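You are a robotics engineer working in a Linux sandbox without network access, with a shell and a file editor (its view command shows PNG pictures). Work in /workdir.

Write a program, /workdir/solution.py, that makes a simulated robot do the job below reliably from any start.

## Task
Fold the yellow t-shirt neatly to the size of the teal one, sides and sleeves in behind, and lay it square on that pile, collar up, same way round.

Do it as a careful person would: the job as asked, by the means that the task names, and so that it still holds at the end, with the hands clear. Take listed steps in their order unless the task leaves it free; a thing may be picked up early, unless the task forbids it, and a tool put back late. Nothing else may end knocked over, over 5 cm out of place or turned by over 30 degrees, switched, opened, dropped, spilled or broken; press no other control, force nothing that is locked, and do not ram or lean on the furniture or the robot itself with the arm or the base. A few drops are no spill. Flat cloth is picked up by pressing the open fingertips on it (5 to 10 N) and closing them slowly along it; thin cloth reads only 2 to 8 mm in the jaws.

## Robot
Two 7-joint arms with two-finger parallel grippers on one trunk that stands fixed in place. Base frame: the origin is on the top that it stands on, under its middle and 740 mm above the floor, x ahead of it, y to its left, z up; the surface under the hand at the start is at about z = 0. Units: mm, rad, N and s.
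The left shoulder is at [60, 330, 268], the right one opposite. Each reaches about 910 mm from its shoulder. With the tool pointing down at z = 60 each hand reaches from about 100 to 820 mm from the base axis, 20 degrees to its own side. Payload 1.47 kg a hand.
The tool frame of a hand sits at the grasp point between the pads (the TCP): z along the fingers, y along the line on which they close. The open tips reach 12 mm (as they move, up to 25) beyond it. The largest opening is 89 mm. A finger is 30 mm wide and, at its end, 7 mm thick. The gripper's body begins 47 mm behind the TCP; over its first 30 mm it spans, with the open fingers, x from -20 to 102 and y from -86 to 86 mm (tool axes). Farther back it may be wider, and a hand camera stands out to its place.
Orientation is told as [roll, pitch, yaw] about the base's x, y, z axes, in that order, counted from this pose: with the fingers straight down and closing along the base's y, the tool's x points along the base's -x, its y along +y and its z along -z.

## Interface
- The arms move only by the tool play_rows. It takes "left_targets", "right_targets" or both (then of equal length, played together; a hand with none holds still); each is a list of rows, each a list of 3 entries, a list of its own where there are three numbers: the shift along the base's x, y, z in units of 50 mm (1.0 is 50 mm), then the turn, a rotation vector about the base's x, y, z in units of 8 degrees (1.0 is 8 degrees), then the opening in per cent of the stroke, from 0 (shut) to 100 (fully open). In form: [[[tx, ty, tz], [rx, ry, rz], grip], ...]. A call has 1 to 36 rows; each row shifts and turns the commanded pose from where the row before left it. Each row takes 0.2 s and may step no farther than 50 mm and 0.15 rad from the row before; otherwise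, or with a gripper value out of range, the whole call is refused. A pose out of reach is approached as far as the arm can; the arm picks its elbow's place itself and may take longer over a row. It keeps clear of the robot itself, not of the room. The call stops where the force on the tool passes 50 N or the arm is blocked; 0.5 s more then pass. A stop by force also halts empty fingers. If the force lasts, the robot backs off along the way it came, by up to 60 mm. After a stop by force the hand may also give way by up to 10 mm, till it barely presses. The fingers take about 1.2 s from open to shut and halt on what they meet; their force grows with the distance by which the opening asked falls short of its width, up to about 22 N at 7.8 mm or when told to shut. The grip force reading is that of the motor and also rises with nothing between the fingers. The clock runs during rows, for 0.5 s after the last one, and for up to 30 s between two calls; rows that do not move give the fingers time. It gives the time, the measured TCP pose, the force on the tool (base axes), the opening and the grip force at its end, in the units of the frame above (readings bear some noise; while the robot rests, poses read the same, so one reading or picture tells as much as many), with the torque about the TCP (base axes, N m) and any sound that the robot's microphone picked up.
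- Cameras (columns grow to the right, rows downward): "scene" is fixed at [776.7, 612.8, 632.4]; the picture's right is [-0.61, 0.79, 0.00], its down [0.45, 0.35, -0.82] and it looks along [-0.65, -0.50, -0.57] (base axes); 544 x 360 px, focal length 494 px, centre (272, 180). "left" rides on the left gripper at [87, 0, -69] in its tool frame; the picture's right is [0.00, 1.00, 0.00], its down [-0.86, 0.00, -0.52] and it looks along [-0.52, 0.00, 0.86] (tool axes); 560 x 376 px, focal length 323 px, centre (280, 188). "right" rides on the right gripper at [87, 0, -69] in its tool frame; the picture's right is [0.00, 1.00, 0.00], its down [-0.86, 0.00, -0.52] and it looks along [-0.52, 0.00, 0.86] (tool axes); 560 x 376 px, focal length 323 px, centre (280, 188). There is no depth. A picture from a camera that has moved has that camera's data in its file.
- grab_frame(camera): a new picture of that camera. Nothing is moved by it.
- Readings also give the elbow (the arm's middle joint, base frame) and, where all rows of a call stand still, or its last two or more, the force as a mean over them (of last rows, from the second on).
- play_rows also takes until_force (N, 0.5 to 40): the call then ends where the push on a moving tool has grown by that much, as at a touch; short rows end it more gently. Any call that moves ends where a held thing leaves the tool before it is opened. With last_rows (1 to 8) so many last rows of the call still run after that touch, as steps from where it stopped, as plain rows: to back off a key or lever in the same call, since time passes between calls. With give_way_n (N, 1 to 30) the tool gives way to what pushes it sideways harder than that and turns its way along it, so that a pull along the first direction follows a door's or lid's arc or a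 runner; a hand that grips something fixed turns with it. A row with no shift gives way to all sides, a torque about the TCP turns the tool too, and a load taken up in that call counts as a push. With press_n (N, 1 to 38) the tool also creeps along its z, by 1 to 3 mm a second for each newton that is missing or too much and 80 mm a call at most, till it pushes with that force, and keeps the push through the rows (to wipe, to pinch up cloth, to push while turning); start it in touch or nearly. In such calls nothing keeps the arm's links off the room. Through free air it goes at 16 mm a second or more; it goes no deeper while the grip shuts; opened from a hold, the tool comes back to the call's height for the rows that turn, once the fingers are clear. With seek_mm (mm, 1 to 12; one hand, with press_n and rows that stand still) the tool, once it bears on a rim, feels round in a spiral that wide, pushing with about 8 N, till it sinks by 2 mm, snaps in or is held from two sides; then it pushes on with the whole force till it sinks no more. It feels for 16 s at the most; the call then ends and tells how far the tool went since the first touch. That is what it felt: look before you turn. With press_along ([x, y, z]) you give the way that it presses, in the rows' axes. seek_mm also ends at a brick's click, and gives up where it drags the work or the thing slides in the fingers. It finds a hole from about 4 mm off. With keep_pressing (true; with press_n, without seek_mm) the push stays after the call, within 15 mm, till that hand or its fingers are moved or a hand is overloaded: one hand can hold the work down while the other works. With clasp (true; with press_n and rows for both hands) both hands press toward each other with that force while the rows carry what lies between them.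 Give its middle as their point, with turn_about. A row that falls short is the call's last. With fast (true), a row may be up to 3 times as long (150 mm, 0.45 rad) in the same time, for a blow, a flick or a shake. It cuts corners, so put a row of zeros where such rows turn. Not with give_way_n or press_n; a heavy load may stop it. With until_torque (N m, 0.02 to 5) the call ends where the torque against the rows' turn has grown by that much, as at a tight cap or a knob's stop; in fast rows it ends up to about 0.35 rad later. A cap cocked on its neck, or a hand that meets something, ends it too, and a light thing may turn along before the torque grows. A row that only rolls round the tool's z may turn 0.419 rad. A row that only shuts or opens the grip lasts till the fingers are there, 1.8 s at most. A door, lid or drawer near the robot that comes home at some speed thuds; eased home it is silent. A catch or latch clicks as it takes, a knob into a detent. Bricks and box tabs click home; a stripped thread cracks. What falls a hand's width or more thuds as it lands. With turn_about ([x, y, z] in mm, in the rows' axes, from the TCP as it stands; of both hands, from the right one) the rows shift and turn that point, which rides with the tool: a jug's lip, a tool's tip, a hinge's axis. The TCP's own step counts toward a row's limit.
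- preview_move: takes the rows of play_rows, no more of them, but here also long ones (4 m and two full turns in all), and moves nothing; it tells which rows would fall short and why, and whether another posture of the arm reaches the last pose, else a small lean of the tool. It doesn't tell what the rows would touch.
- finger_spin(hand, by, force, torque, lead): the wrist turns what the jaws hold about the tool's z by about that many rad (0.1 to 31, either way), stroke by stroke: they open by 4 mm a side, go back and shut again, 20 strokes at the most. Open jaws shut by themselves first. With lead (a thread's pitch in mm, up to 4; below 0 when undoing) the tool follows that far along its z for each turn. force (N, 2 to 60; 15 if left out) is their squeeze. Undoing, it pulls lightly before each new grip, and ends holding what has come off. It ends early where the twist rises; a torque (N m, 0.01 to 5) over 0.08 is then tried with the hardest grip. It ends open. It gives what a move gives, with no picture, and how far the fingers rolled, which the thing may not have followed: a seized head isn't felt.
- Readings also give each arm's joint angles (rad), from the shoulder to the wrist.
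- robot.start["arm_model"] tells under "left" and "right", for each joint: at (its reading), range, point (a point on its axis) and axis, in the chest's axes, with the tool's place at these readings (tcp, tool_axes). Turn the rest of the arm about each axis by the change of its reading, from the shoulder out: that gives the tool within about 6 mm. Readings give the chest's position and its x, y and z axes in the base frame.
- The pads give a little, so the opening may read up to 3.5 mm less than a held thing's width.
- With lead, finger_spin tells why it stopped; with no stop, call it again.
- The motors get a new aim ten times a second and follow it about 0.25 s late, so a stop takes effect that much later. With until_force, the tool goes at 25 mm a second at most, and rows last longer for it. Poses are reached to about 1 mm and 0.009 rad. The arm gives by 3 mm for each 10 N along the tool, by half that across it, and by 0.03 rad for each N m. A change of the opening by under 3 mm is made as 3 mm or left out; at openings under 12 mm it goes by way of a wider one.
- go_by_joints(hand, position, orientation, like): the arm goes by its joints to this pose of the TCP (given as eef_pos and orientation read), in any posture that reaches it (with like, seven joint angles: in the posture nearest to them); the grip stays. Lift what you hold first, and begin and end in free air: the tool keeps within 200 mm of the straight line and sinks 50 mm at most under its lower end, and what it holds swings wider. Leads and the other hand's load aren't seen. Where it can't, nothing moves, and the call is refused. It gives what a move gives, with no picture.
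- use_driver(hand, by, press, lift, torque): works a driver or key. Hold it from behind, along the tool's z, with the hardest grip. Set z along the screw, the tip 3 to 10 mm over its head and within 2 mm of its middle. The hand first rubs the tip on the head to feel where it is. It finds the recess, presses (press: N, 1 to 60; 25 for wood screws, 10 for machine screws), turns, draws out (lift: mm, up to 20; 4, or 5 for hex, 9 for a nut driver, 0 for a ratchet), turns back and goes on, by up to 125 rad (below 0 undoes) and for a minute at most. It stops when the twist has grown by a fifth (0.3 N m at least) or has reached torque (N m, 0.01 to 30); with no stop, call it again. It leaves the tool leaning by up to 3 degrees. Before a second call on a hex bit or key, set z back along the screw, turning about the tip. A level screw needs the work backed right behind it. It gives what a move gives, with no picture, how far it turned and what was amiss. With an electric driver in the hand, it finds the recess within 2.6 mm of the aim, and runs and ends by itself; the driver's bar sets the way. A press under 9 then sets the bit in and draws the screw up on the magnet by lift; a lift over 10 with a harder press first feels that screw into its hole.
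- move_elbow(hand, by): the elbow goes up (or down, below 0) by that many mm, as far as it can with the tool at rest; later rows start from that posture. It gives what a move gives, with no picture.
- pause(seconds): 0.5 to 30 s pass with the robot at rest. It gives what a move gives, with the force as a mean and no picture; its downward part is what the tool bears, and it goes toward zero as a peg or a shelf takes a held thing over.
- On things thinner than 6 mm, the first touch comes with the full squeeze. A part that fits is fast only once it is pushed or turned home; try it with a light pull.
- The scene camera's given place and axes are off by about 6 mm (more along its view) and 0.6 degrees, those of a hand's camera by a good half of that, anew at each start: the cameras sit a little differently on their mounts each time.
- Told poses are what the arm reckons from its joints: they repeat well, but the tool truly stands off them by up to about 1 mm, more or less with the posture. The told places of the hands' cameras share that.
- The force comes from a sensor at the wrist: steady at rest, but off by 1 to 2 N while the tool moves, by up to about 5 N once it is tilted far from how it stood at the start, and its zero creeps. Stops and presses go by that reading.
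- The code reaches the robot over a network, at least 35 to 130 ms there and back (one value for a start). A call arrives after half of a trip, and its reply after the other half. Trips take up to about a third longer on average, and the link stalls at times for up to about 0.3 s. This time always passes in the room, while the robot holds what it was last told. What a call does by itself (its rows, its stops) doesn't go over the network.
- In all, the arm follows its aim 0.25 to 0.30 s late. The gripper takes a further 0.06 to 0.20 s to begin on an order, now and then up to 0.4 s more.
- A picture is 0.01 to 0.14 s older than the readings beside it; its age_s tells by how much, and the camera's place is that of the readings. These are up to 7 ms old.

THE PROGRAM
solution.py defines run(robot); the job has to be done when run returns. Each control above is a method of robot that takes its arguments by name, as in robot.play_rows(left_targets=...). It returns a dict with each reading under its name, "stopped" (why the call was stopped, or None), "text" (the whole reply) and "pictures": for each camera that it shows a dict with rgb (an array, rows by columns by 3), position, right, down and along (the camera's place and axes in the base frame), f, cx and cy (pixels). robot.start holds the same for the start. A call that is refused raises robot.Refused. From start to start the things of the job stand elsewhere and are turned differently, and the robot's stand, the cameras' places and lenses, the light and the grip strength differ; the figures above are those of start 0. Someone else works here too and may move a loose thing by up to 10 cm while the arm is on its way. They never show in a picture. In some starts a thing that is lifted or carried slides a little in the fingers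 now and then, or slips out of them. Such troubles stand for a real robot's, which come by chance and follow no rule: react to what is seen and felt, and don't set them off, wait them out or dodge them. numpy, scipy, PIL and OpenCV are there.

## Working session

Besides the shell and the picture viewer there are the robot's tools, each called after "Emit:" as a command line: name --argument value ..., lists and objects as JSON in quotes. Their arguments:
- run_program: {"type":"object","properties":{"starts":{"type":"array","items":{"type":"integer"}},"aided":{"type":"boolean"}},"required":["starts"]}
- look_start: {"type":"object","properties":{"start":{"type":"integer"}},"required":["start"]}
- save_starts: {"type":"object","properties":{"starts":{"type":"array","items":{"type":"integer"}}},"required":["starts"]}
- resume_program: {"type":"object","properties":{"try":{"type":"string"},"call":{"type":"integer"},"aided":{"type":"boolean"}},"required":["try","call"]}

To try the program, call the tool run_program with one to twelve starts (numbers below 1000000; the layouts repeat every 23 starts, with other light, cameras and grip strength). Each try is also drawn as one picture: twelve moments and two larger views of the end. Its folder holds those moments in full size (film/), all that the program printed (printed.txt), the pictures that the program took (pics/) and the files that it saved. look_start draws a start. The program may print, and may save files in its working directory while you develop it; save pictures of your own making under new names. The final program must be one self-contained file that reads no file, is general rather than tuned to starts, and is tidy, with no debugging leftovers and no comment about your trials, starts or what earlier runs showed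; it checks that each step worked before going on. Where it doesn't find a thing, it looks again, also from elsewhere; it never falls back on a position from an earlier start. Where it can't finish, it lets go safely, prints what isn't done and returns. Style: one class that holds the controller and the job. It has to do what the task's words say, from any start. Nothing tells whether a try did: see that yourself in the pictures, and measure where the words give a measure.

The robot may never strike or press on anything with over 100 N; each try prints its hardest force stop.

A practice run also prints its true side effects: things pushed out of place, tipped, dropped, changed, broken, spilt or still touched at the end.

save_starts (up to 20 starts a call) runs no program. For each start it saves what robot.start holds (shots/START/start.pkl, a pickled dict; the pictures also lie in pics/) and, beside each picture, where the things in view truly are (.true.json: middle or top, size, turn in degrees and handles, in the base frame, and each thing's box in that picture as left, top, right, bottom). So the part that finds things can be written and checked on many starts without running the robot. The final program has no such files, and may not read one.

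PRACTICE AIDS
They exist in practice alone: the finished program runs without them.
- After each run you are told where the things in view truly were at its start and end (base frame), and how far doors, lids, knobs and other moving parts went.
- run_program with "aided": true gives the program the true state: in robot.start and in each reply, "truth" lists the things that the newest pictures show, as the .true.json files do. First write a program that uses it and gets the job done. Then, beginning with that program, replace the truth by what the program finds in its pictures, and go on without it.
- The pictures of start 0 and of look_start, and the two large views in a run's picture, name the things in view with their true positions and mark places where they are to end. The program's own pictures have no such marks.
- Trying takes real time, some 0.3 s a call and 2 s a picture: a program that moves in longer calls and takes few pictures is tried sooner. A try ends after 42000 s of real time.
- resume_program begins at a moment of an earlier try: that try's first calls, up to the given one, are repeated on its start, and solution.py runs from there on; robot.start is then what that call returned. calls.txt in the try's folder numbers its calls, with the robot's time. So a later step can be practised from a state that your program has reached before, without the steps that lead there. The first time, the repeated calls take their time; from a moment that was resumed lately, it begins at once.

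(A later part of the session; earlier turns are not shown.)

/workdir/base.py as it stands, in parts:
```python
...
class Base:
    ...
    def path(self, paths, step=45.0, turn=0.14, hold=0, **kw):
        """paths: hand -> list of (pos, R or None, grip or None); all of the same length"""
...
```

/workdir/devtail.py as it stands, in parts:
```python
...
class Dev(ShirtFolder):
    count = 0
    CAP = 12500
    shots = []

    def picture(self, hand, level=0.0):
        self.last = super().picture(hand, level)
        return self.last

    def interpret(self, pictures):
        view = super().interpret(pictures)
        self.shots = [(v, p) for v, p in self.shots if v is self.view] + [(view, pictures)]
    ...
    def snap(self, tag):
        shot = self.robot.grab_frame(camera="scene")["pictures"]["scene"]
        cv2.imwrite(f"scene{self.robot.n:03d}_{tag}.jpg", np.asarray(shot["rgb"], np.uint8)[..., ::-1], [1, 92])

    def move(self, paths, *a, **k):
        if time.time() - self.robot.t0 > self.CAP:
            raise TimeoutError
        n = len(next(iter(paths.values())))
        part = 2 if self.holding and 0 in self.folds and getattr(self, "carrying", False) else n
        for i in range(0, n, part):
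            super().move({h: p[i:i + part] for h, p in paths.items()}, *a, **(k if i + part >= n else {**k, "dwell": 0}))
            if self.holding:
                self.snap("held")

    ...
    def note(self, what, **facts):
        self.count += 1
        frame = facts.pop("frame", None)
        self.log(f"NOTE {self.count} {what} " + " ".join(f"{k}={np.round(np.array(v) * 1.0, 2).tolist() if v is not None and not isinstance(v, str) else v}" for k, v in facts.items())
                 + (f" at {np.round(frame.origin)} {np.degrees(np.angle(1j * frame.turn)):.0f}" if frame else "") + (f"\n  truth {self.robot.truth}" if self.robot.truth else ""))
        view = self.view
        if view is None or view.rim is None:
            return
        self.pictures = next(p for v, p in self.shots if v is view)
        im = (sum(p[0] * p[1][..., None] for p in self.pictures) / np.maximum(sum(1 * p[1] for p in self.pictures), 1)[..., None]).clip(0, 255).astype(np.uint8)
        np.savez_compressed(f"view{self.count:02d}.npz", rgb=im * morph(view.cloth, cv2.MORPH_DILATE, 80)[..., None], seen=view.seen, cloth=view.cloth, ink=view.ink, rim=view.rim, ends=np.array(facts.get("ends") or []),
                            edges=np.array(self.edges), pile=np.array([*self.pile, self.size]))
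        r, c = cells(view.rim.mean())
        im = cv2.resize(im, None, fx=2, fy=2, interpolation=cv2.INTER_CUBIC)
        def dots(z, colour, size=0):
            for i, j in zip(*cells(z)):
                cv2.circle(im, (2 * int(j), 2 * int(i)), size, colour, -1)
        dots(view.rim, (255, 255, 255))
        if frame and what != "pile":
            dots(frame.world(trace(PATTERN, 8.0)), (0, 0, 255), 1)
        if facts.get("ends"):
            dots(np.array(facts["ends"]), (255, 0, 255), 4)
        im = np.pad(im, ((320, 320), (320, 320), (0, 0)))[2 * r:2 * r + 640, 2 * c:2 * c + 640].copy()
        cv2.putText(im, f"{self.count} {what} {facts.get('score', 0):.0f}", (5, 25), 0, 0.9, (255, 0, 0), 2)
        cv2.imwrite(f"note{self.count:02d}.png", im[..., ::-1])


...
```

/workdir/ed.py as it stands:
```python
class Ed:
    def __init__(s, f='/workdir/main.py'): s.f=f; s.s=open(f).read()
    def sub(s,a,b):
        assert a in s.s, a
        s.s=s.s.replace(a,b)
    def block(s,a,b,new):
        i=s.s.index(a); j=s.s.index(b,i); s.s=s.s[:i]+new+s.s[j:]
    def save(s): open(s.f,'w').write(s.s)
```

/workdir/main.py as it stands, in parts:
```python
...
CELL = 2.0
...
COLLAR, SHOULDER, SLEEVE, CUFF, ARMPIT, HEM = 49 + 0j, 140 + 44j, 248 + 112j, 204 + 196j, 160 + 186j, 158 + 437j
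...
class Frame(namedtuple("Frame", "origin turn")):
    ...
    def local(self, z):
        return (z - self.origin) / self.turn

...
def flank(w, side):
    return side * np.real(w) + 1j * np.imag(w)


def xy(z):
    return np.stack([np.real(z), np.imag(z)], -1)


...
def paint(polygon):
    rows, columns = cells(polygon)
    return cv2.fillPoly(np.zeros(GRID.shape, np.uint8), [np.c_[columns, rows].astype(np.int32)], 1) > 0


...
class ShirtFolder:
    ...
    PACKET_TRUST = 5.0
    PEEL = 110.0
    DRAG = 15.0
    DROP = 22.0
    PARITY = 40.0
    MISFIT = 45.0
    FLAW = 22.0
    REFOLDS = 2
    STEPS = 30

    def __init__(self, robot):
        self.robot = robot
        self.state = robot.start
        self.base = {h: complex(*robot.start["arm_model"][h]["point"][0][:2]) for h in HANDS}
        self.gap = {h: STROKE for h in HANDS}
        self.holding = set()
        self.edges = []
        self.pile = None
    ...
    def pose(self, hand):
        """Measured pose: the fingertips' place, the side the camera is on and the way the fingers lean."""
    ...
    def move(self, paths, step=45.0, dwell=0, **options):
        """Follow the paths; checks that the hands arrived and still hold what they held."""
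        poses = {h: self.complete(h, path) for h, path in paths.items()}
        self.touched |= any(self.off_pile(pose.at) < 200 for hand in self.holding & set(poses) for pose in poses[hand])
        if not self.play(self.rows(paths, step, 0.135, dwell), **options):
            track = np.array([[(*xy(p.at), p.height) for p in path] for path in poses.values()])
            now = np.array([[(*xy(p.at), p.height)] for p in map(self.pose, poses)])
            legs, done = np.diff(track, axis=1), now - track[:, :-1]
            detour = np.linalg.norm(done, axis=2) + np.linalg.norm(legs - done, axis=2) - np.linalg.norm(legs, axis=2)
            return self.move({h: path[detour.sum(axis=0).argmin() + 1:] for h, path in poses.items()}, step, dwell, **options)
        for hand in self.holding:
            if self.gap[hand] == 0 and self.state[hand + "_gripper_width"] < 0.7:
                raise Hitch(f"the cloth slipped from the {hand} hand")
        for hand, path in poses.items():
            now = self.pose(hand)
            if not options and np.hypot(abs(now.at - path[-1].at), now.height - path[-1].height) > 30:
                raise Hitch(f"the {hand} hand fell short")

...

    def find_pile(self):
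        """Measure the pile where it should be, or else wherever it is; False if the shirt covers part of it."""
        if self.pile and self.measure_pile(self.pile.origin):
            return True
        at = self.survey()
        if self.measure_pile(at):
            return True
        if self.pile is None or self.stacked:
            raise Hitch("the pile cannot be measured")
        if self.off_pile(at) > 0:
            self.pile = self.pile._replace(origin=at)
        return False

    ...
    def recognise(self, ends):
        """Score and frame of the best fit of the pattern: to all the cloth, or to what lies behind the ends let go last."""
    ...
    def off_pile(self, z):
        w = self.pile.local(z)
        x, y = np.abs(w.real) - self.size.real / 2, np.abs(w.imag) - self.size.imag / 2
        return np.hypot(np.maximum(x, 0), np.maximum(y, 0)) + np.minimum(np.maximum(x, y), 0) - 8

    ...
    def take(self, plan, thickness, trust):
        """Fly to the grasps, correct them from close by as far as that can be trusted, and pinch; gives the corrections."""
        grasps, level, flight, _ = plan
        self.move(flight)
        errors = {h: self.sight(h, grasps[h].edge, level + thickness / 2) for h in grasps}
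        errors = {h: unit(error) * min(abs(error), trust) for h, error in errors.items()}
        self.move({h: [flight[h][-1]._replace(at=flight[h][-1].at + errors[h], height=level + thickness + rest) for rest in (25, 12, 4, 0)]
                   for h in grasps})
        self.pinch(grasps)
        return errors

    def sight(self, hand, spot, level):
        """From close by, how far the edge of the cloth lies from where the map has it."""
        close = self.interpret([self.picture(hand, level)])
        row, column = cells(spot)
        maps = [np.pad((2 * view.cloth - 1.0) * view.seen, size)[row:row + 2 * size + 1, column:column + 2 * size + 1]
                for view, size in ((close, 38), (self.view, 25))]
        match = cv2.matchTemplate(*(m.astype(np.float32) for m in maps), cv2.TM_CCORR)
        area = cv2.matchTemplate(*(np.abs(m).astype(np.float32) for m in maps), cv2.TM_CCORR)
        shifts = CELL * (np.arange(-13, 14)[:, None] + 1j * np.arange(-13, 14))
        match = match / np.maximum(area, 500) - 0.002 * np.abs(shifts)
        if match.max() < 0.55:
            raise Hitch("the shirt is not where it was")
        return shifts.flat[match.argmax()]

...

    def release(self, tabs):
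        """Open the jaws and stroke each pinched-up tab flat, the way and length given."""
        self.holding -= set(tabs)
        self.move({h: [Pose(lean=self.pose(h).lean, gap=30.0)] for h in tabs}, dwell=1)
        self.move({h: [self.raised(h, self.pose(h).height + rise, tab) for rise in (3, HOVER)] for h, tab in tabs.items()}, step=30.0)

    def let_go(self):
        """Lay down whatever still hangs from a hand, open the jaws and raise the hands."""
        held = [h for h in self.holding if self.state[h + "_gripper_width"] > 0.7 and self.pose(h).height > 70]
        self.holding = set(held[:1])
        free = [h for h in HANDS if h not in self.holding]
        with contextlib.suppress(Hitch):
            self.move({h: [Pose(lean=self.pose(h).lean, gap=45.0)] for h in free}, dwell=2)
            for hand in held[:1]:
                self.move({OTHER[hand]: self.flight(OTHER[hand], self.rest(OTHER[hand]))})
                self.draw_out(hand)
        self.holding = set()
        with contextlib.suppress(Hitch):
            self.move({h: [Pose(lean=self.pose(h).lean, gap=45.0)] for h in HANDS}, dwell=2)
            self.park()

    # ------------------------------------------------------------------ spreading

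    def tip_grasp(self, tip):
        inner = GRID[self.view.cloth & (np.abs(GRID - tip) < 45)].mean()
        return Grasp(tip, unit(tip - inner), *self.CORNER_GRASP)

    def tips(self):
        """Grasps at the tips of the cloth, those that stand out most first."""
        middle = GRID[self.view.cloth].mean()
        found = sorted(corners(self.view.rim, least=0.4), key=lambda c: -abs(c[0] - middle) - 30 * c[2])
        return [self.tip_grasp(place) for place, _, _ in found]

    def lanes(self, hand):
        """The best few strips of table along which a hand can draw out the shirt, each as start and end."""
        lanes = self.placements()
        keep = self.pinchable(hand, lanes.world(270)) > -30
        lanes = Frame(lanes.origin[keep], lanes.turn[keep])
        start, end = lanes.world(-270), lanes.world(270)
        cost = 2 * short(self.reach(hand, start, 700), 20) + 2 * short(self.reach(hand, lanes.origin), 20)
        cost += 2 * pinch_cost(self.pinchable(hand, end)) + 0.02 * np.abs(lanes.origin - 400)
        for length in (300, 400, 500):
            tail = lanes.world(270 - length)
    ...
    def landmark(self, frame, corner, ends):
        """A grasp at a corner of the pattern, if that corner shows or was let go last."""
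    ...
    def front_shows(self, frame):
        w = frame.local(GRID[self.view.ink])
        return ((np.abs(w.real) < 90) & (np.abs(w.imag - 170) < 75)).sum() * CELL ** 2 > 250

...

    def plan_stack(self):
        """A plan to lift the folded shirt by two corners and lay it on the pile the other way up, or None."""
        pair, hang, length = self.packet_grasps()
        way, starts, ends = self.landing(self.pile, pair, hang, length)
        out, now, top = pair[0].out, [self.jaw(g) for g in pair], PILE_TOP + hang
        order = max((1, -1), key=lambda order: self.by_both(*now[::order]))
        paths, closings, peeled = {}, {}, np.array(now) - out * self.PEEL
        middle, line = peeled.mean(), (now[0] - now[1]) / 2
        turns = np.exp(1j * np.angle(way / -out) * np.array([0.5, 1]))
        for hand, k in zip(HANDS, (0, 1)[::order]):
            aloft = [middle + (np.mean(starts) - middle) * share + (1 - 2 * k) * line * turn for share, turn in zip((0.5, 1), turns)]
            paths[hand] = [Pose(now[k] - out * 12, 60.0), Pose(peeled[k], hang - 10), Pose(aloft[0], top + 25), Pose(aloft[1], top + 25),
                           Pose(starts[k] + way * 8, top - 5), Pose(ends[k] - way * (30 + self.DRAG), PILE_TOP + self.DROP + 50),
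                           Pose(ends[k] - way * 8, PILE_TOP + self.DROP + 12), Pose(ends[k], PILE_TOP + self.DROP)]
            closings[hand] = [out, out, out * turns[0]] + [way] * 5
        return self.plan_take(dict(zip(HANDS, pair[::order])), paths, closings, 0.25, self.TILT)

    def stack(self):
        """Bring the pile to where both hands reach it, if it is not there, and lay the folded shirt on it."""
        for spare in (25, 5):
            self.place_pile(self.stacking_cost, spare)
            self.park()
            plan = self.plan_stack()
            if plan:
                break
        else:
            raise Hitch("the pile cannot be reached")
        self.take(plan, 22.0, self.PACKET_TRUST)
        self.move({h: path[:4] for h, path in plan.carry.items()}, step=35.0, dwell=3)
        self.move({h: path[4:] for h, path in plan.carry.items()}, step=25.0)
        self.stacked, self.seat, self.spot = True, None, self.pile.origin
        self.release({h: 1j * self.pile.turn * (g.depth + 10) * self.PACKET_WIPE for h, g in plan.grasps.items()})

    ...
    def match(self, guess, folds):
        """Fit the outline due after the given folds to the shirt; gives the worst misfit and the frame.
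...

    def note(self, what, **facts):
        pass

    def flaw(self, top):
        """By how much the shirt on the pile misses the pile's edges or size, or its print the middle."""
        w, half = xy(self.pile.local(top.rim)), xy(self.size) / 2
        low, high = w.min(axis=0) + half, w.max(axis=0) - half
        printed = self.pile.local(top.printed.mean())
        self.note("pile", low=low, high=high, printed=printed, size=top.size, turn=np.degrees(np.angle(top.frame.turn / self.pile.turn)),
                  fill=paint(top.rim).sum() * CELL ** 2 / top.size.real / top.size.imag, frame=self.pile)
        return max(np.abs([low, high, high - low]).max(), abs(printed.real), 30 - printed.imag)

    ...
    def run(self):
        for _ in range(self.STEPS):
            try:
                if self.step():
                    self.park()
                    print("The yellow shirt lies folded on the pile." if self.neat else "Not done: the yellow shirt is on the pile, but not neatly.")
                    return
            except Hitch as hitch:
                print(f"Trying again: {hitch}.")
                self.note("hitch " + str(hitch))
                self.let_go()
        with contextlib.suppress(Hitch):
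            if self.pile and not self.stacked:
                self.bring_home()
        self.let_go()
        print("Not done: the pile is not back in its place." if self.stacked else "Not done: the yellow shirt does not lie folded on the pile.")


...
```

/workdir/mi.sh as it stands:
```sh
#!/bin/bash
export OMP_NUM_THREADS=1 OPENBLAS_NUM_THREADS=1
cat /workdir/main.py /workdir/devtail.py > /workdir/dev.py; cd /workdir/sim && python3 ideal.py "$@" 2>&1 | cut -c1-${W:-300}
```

```bash
cd /workdir && cat /tmp/tops.py; python3 /tmp/tops.py 015 299 300 301 303 306 308 312 316; grep -h "TRUTH" runs/015_start{299,300,301,303,306,308,312,316}/log.txt | awk 'NR%3==1' | cut -c1-260 | head -12; ls runs/015_start299 | head -80 | tr '\n' ' '
```

```text
import sys,glob,re,cv2,numpy as np
run=sys.argv[1]; starts=sys.argv[2:]
ims=[]
for s in starts:
    d=f'/workdir/runs/{run}_start{s}'
    L=open(d+'/log.txt').read()
    m=re.findall(r'NOTE (\d+) pile',L)
    if not m: continue
    z=np.load(f'{d}/view{int(m[-1]):02d}.npz'); o,t,size=z['pile']
    u,v=np.meshgrid(np.arange(-140,140,.75),np.arange(-160,160,.75)); w=o+t*(-u*-1+1j*v)
    k=(w-(-200-900j))/2
    im=cv2.remap(z['rgb'],k.imag.astype(np.float32),k.real.astype(np.float32),cv2.INTER_CUBIC)[...,::-1].copy()
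    cv2.rectangle(im,(int((140-94.5)/.75),int((160-114.5)/.75)),(int((140+94.5)/.75),int((160+114.5)/.75)),(255,0,0),1)
    cv2.putText(im,s,(5,20),0,.7,(255,255,255),2); ims.append(im)
ims+=[ims[0]*0]*(-len(ims)%4)
cv2.imwrite('/tmp/s.png',np.vstack([np.hstack(ims[i:i+4]) for i in range(0,len(ims),4)]))
TRUTH corners [(-86-105j), (102-89j), (81+112j), (-99+114j)] own [((53-66j), 46.0), ((-69-39j), 57.0), ((23-25j), 60.0), ((-44-35j), 53.0)] neck (13-108j) 43.0 top 76.0 open 0.3
TRUTH corners [(-97-100j), (99-94j), (85+118j), (-96+110j)] own [((63-57j), 56.0), ((-72-65j), 46.0), ((27-12j), 66.0), ((3-35j), 46.0)] neck (-0-114j) 43.0 top 75.0 open 0.32
TRUTH corners [(9+95j), (47-116j), (214-94j), (198+117j)] own [((185-56j), 52.0), ((69-74j), 49.0), ((150-1j), 70.0), ((181-22j), 52.0)] neck (127-112j) 42.0 top 76.0 open 0.3
TRUTH corners [(-88+108j), (-85-101j), (103-89j), (98+115j)] own [((74-64j), 51.0), ((-41-72j), 49.0), ((-39-20j), 50.0), ((55-9j), 47.0)] neck (4-105j) 43.0 top 75.0 open 0.31
TRUTH corners [(-85-100j), (103-90j), (99+117j), (-88+109j)] own [((73-63j), 51.0), ((-40-71j), 49.0), ((-38-18j), 50.0), ((54-9j), 47.0)] neck (4-105j) 43.0 top 75.0 open 0.31
TRUTH corners [(-110-54j), (79-66j), (99+140j), (-87+155j)] own [((52-37j), 50.0), ((-62-31j), 48.0), ((-54+23j), 50.0), ((40+20j), 47.0)] neck (-22-70j) 43.0 top 75.0 open 0.31
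TRUTH corners [(-166-11j), (17-56j), (74+143j), (-107+191j)] own [((-3-22j), 50.0), ((-115+4j), 48.0), ((-98+55j), 50.0), ((-6+35j), 47.0)] neck (-83-42j) 43.0 top 75.0 open 0.31
TRUTH corners [(84+113j), (-97+120j), (-70-116j), (105-86j)] own [((60-49j), 50.0), ((-47-42j), 49.0), ((-53-32j), 62.0), ((25-9j), 57.0)] neck (-2-109j) 43.0 top 78.0 open 0.31
TRUTH corners [(102-90j), (83+112j), (-100+119j), (-74-118j)] own [((58-50j), 49.0), ((-49-42j), 49.0), ((-56-33j), 61.0), ((22-10j), 58.0)] neck (-6-113j) 43.0 top 78.0 open 0.31
TRUTH corners [(-61-98j), (105-73j), (90+118j), (-94+112j)] own [((63-69j), 52.0), ((-57-58j), 54.0), ((5-28j), 55.0), ((-3+2j), 46.0)] neck (8-93j) 43.0 top 75.0 open 0.29
TRUTH corners [(-44-113j), (104-73j), (90+119j), (-94+111j)] own [((62-69j), 50.0), ((-57-58j), 53.0), ((6-29j), 55.0), ((-3+3j), 46.0)] neck (7-94j) 43.0 top 76.0 open 0.29
TRUTH corners [(40-114j), (240-101j), (214+97j), (31+89j)] own [((179-74j), 49.0), ((85-84j), 48.0), ((145-64j), 50.0), ((191-21j), 52.0)] neck (144-130j) 43.0 top 74.0 open 0.31
calls.txt film film.png log.txt note01.png note02.png note03.png note04.png note05.png note06.png note07.png note08.png note09.png note10.png note11.png note12.png note13.png note14.png pics printed.txt scene035_held.jpg scene037_held.jpg scene040_free.jpg scene058_held.jpg scene060_held.jpg scene063_free.jpg scene080_held.jpg scene082_held.jpg scene084_held.jpg scene087_free.jpg scene108_held.jpg scene110_held.jpg scene112_held.jpg scene115_free.jpg scene135_held.jpg scene138_free.jpg scene159_held.jpg scene162_free.jpg scene211_held.jpg scene214_free.jpg scene235_held.jpg scene238_free.jpg scene258_held.jpg scene261_free.jpg scene295_held.jpg scene297_held.jpg scene299_held.jpg scene301_held.jpg scene304_free.jpg scene314_pushed.jpg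 scene329_pushed.jpg solution.py view01.npz view02.npz view03.npz view04.npz view05.npz view06.npz view07.npz view08.npz view09.npz view10.npz view11.npz view12.npz view13.npz view14.npz 
```

View /tmp/s.png

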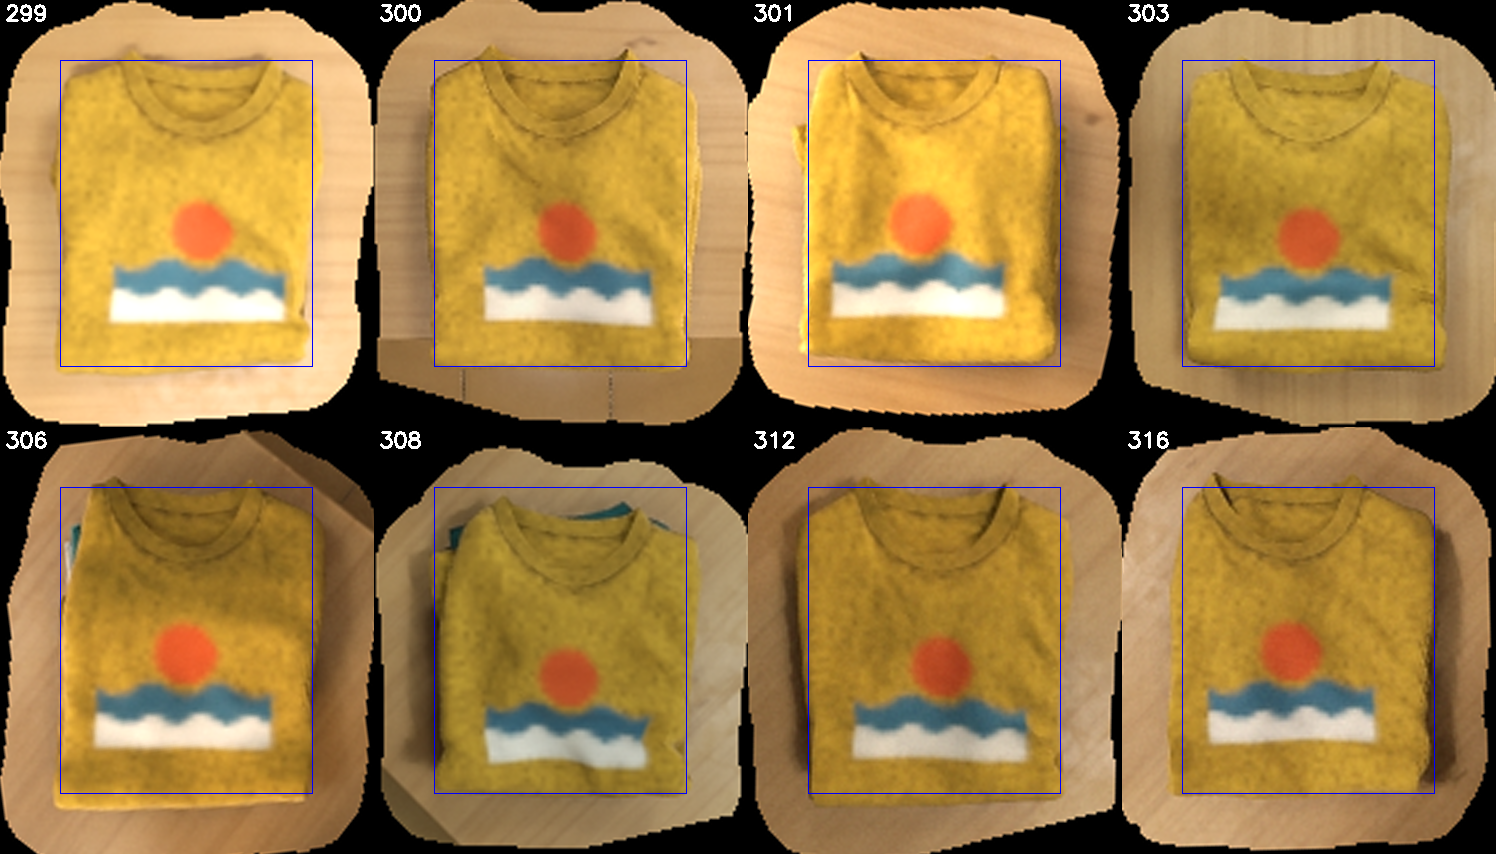

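```bash
cd /workdir && cat > /tmp/e2.py <<'E'
import sys,re; sys.path.insert(0,'/workdir')
from ed import Ed
e=Ed()
e.sub('''        grasps, level, flight, _ = plan
        self.move(flight)
''','''        grasps, level, flight, _ = plan
        self.touched |= self.off_pile(self.view.rim).min() < 150
        self.move(flight)
''')
e.sub("self.off_pile(pose.at) < 200 for hand","self.off_pile(pose.at) < 250 for hand")
e.sub("    STEPS = 30\n","    PATIENCE = 1800.0\n")
e.sub("        for _ in range(self.STEPS):\n",'        while self.state["time"] < self.PATIENCE:\n')
e.sub('''    def note(self, what, **facts):
        pass

''','')
e.block('        self.note("pile"','        return max(np.abs([low','')
e.s=re.sub(r'\n *self\.note\(.*','',e.s)
e.save()
d=Ed('/workdir/devtail.py')
d.block('        n = len(next(iter(paths.values())))','    def release','''        super().move(paths, *a, **k)
        if self.holding:
            self.snap("held")

''')
d.block('    def stack(self):','    def plan_stack','''    def let_go(self):
        self.note("hitch " + str(sys.exc_info()[1]))
        super().let_go()

    def spread(self):
        if len(self.ends) == 1:
            rim = self.view.rim
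            tail = rim[np.argmax(np.abs(rim - self.ends[0]))]
            head = rim[np.argmax(np.abs(rim - tail) - np.abs(rim - self.ends[0]) / 2)]
            self.note("drawn", score=abs(head - tail), ends=[head, tail])
        else:
            score, frame = self.recognise(self.ends)
            hems, sleeves = ([score > 330 and bool(self.landmark(frame, flank(w, s), self.ends)) for s in (1, -1)] for w in (HEM, SLEEVE))
            self.note("spread", score=score, hems=hems, sleeves=sleeves, front=score > 330 and self.front_shows(frame), misfit=self.match(frame, [])[0] if score > 330 else np.inf, frame=frame, ends=self.ends)
        return super().spread()

    def inspect(self):
        had = self.folds
        super().inspect()
        if had:
            self.note("fold", had=had, folds=self.folds, misfit=self.match(self.frame, self.folds or had)[0], frame=self.frame, box=np.ptp(xy(self.frame.local(self.view.rim)), axis=0))

    def flaw(self, top):
        w, half = xy(self.pile.local(top.rim)), xy(self.size) / 2
        self.note("pile", low=w.min(axis=0) + half, high=w.max(axis=0) - half, printed=self.pile.local(top.printed.mean()), size=top.size, turn=np.degrees(np.angle(top.frame.turn / self.pile.turn)),
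                  fill=paint(top.rim).sum() * CELL ** 2 / top.size.real / top.size.imag, frame=self.pile, flaw=super().flaw(top))
        return super().flaw(top) + 100 * (self.refolds < self.FORCE)

    def bring_home(self):
        try:
            super().bring_home()
        finally:
            if self.stacked:
                self.note("end", frame=self.pile, home=[self.home.origin, np.degrees(np.angle(-self.home.turn))])

''')
d.sub("    count = 0\n","    count = 0\n    FORCE = 0\n")
d.sub('if frame and what != "pile":','if frame and what not in ("pile", "end"):')
d.block('    def sight(self','    def find_pile','')
d.save()
E
python3 /tmp/e2.py && grep -n "note" main.py; time ./mi.sh "range(23)" "" > /tmp/ref.txt; sort -n /tmp/ref.txt | cut -c1-260
```

```text
0 L0 OK   t=389 act=0 prev=57 wall=20 {'off': [7, 1], 'edges': [-17.0, -3.0, -6.0, 2.0], 'neck': [-15, 6], 'top': 58, 'red': 1800, 'fill': 0.89, 'ops': 'dLLLLfffS'} | The yellow shirt lies folded on the pile. | []
1 L1 OK   t=434 act=0 prev=70 wall=22 {'off': [5, 0], 'edges': [-6.0, 4.0, -7.0, 1.0], 'neck': [0, 4], 'top': 58, 'red': 1798, 'fill': 0.9, 'ops': 'dLLLLfffS'} | The yellow shirt lies folded on the pile. | ["140 left: the arm would meet the robot's body [113. 
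2 L2 OK   t=465 act=0 prev=69 wall=24 {'off': [11, 0], 'edges': [-12.0, 5.0, 3.0, 12.0], 'neck': [-17, 15], 'top': 58, 'red': 1800, 'fill': 0.89, 'ops': 'ddLLLLfffS'} | The yellow shirt lies folded on the pile. | []
3 L3 OK   t=411 act=0 prev=63 wall=21 {'off': [4, 1], 'edges': [-4.0, 7.0, -15.0, -6.0], 'neck': [0, -5], 'top': 58, 'red': 1793, 'fill': 0.91, 'ops': 'dLLLfffS'} | The yellow shirt lies folded on the pile. | []
4 L4 OK   t=386 act=0 prev=58 wall=22 {'off': [13, -11], 'edges': [-7.0, 11.0, -3.0, 2.0], 'neck': [11, 9], 'top': 58, 'red': 1798, 'fill': 0.89, 'ops': 'dLLLfffS'} | The yellow shirt lies folded on the pile. | []
5 L5 OK   t=441 act=0 prev=65 wall=25 {'off': [9, -1], 'edges': [-12.0, 7.0, -4.0, 5.0], 'neck': [-19, 9], 'top': 58, 'red': 1798, 'fill': 0.87, 'ops': 'ddLLLLfffS'} | The yellow shirt lies folded on the pile. | []
6 L6 OK   t=411 act=0 prev=59 wall=20 {'off': [3, -1], 'edges': [-1.0, 7.0, -15.0, -7.0], 'neck': [-3, -4], 'top': 58, 'red': 1793, 'fill': 0.92, 'ops': 'ddLLLLfffS'} | The yellow shirt lies folded on the pile. | []
7 L7 OK   t=1523 act=0 prev=258 wall=78 {'off': [2, 7], 'edges': [-2.0, 9.0, -14.0, -9.0], 'neck': [4, -3], 'top': 58, 'red': 1800, 'fill': 0.91, 'ops': 'dLLLLLLLdLLLLLfxxxdLLLLLLLfxxxdLLLLLfffS'} | The yellow shirt lies folded on the pile. | ["856 left: the a
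8 L8 OK   t=401 act=0 prev=62 wall=21 {'off': [3, 8], 'edges': [2.0, 14.0, -6.0, 1.0], 'neck': [10, 4], 'top': 58, 'red': 1798, 'fill': 0.9, 'ops': 'ddLLLfffS'} | The yellow shirt lies folded on the pile. | []
9 L9 OK   t=486 act=0 prev=76 wall=29 {'off': [3, 0], 'edges': [-9.0, 8.0, -9.0, -2.0], 'neck': [-7, 2], 'top': 58, 'red': 1803, 'fill': 0.89, 'ops': 'ddLLLLfffS'} | The yellow shirt lies folded on the pile. | []
10 L10 OK   t=377 act=0 prev=58 wall=19 {'off': [6, 0], 'edges': [-0.0, 13.0, -12.0, -5.0], 'neck': [-6, 1], 'top': 58, 'red': 1799, 'fill': 0.89, 'ops': 'dLLLLfffS'} | The yellow shirt lies folded on the pile. | []
11 L11 OK   t=418 act=0 prev=61 wall=19 {'off': [10, 0], 'edges': [-10.0, -3.0, -9.0, -5.0], 'neck': [-6, 2], 'top': 58, 'red': 1805, 'fill': 0.91, 'ops': 'ddLLLLfffS'} | The yellow shirt lies folded on the pile. | []
12 L12 OK   t=365 act=0 prev=58 wall=20 {'off': [2, 1], 'edges': [-0.0, 19.0, -9.0, 5.0], 'neck': [24, 6], 'top': 58, 'red': 1798, 'fill': 0.87, 'ops': 'dLLLfffS'} | The yellow shirt lies folded on the pile. | []
13 L13 OK   t=376 act=0 prev=57 wall=19 {'off': [4, 1], 'edges': [-14.0, 5.0, -5.0, 4.0], 'neck': [-11, 6], 'top': 58, 'red': 1799, 'fill': 0.88, 'ops': 'ddLLLfffS'} | The yellow shirt lies folded on the pile. | []
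14 L14 OK   t=442 act=0 prev=69 wall=21 {'off': [13, 0], 'edges': [-11.0, 9.0, -3.0, 10.0], 'neck': [-19, 8], 'top': 58, 'red': 1799, 'fill': 0.89, 'ops': 'ddLLLfffS'} | The yellow shirt lies folded on the pile. | []
15 L15 OK   t=360 act=0 prev=53 wall=19 {'off': [3, 1], 'edges': [2.0, 8.0, -11.0, -3.0], 'neck': [5, -1], 'top': 58, 'red': 1793, 'fill': 0.92, 'ops': 'dLLLLfffS'} | The yellow shirt lies folded on the pile. | []
16 L16 OK   t=432 act=0 prev=68 wall=25 {'off': [1, -1], 'edges': [-12.0, -1.0, -2.0, 8.0], 'neck': [-9, 8], 'top': 58, 'red': 1805, 'fill': 0.91, 'ops': 'ddLLLLfffS'} | The yellow shirt lies folded on the pile. | []
17 L17 OK   t=451 act=0 prev=68 wall=26 {'off': [5, 1], 'edges': [-5.0, -0.0, -14.0, 2.0], 'neck': [-11, -3], 'top': 58, 'red': 1798, 'fill': 0.91, 'ops': 'ddLLLfffS'} | The yellow shirt lies folded on the pile. | []
18 L18 OK   t=371 act=0 prev=57 wall=21 {'off': [7, 0], 'edges': [-10.0, 5.0, -21.0, -10.0], 'neck': [-2, -10], 'top': 58, 'red': 1801, 'fill': 0.91, 'ops': 'dLLLfffS'} | The yellow shirt lies folded on the pile. | []
19 L19 OK   t=419 act=0 prev=64 wall=22 {'off': [13, 0], 'edges': [-6.0, 6.0, -15.0, -5.0], 'neck': [3, -2], 'top': 58, 'red': 1799, 'fill': 0.9, 'ops': 'ddLLLfffS'} | The yellow shirt lies folded on the pile. | []
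20 L20 OK   t=449 act=0 prev=71 wall=24 {'off': [5, 4], 'edges': [-4.0, 3.0, -1.0, 7.0], 'neck': [-2, 10], 'top': 58, 'red': 1801, 'fill': 0.91, 'ops': 'ddLLLfffS'} | The yellow shirt lies folded on the pile. | ['bump']
21 L21 OK   t=399 act=0 prev=60 wall=21 {'off': [4, 7], 'edges': [-7.0, 12.0, -1.0, 8.0], 'neck': [6, 12], 'top': 58, 'red': 1799, 'fill': 0.87, 'ops': 'dLLLLfffS'} | The yellow shirt lies folded on the pile. | []
22 L22 OK   t=845 act=0 prev=221 wall=43 {'off': [6, 0], 'edges': [-12.0, -2.0, 4.0, 4.0], 'neck': [-14, 16], 'top': 58, 'red': 1799, 'fill': 0.91, 'ops': 'ddLLdLLdLLxdLLLfffS'} | The yellow shirt lies folded on the pile. | ['518 the arm would meet the other a
real	5m8.706s
user	9m13.848s
sys	0m3.890s
```

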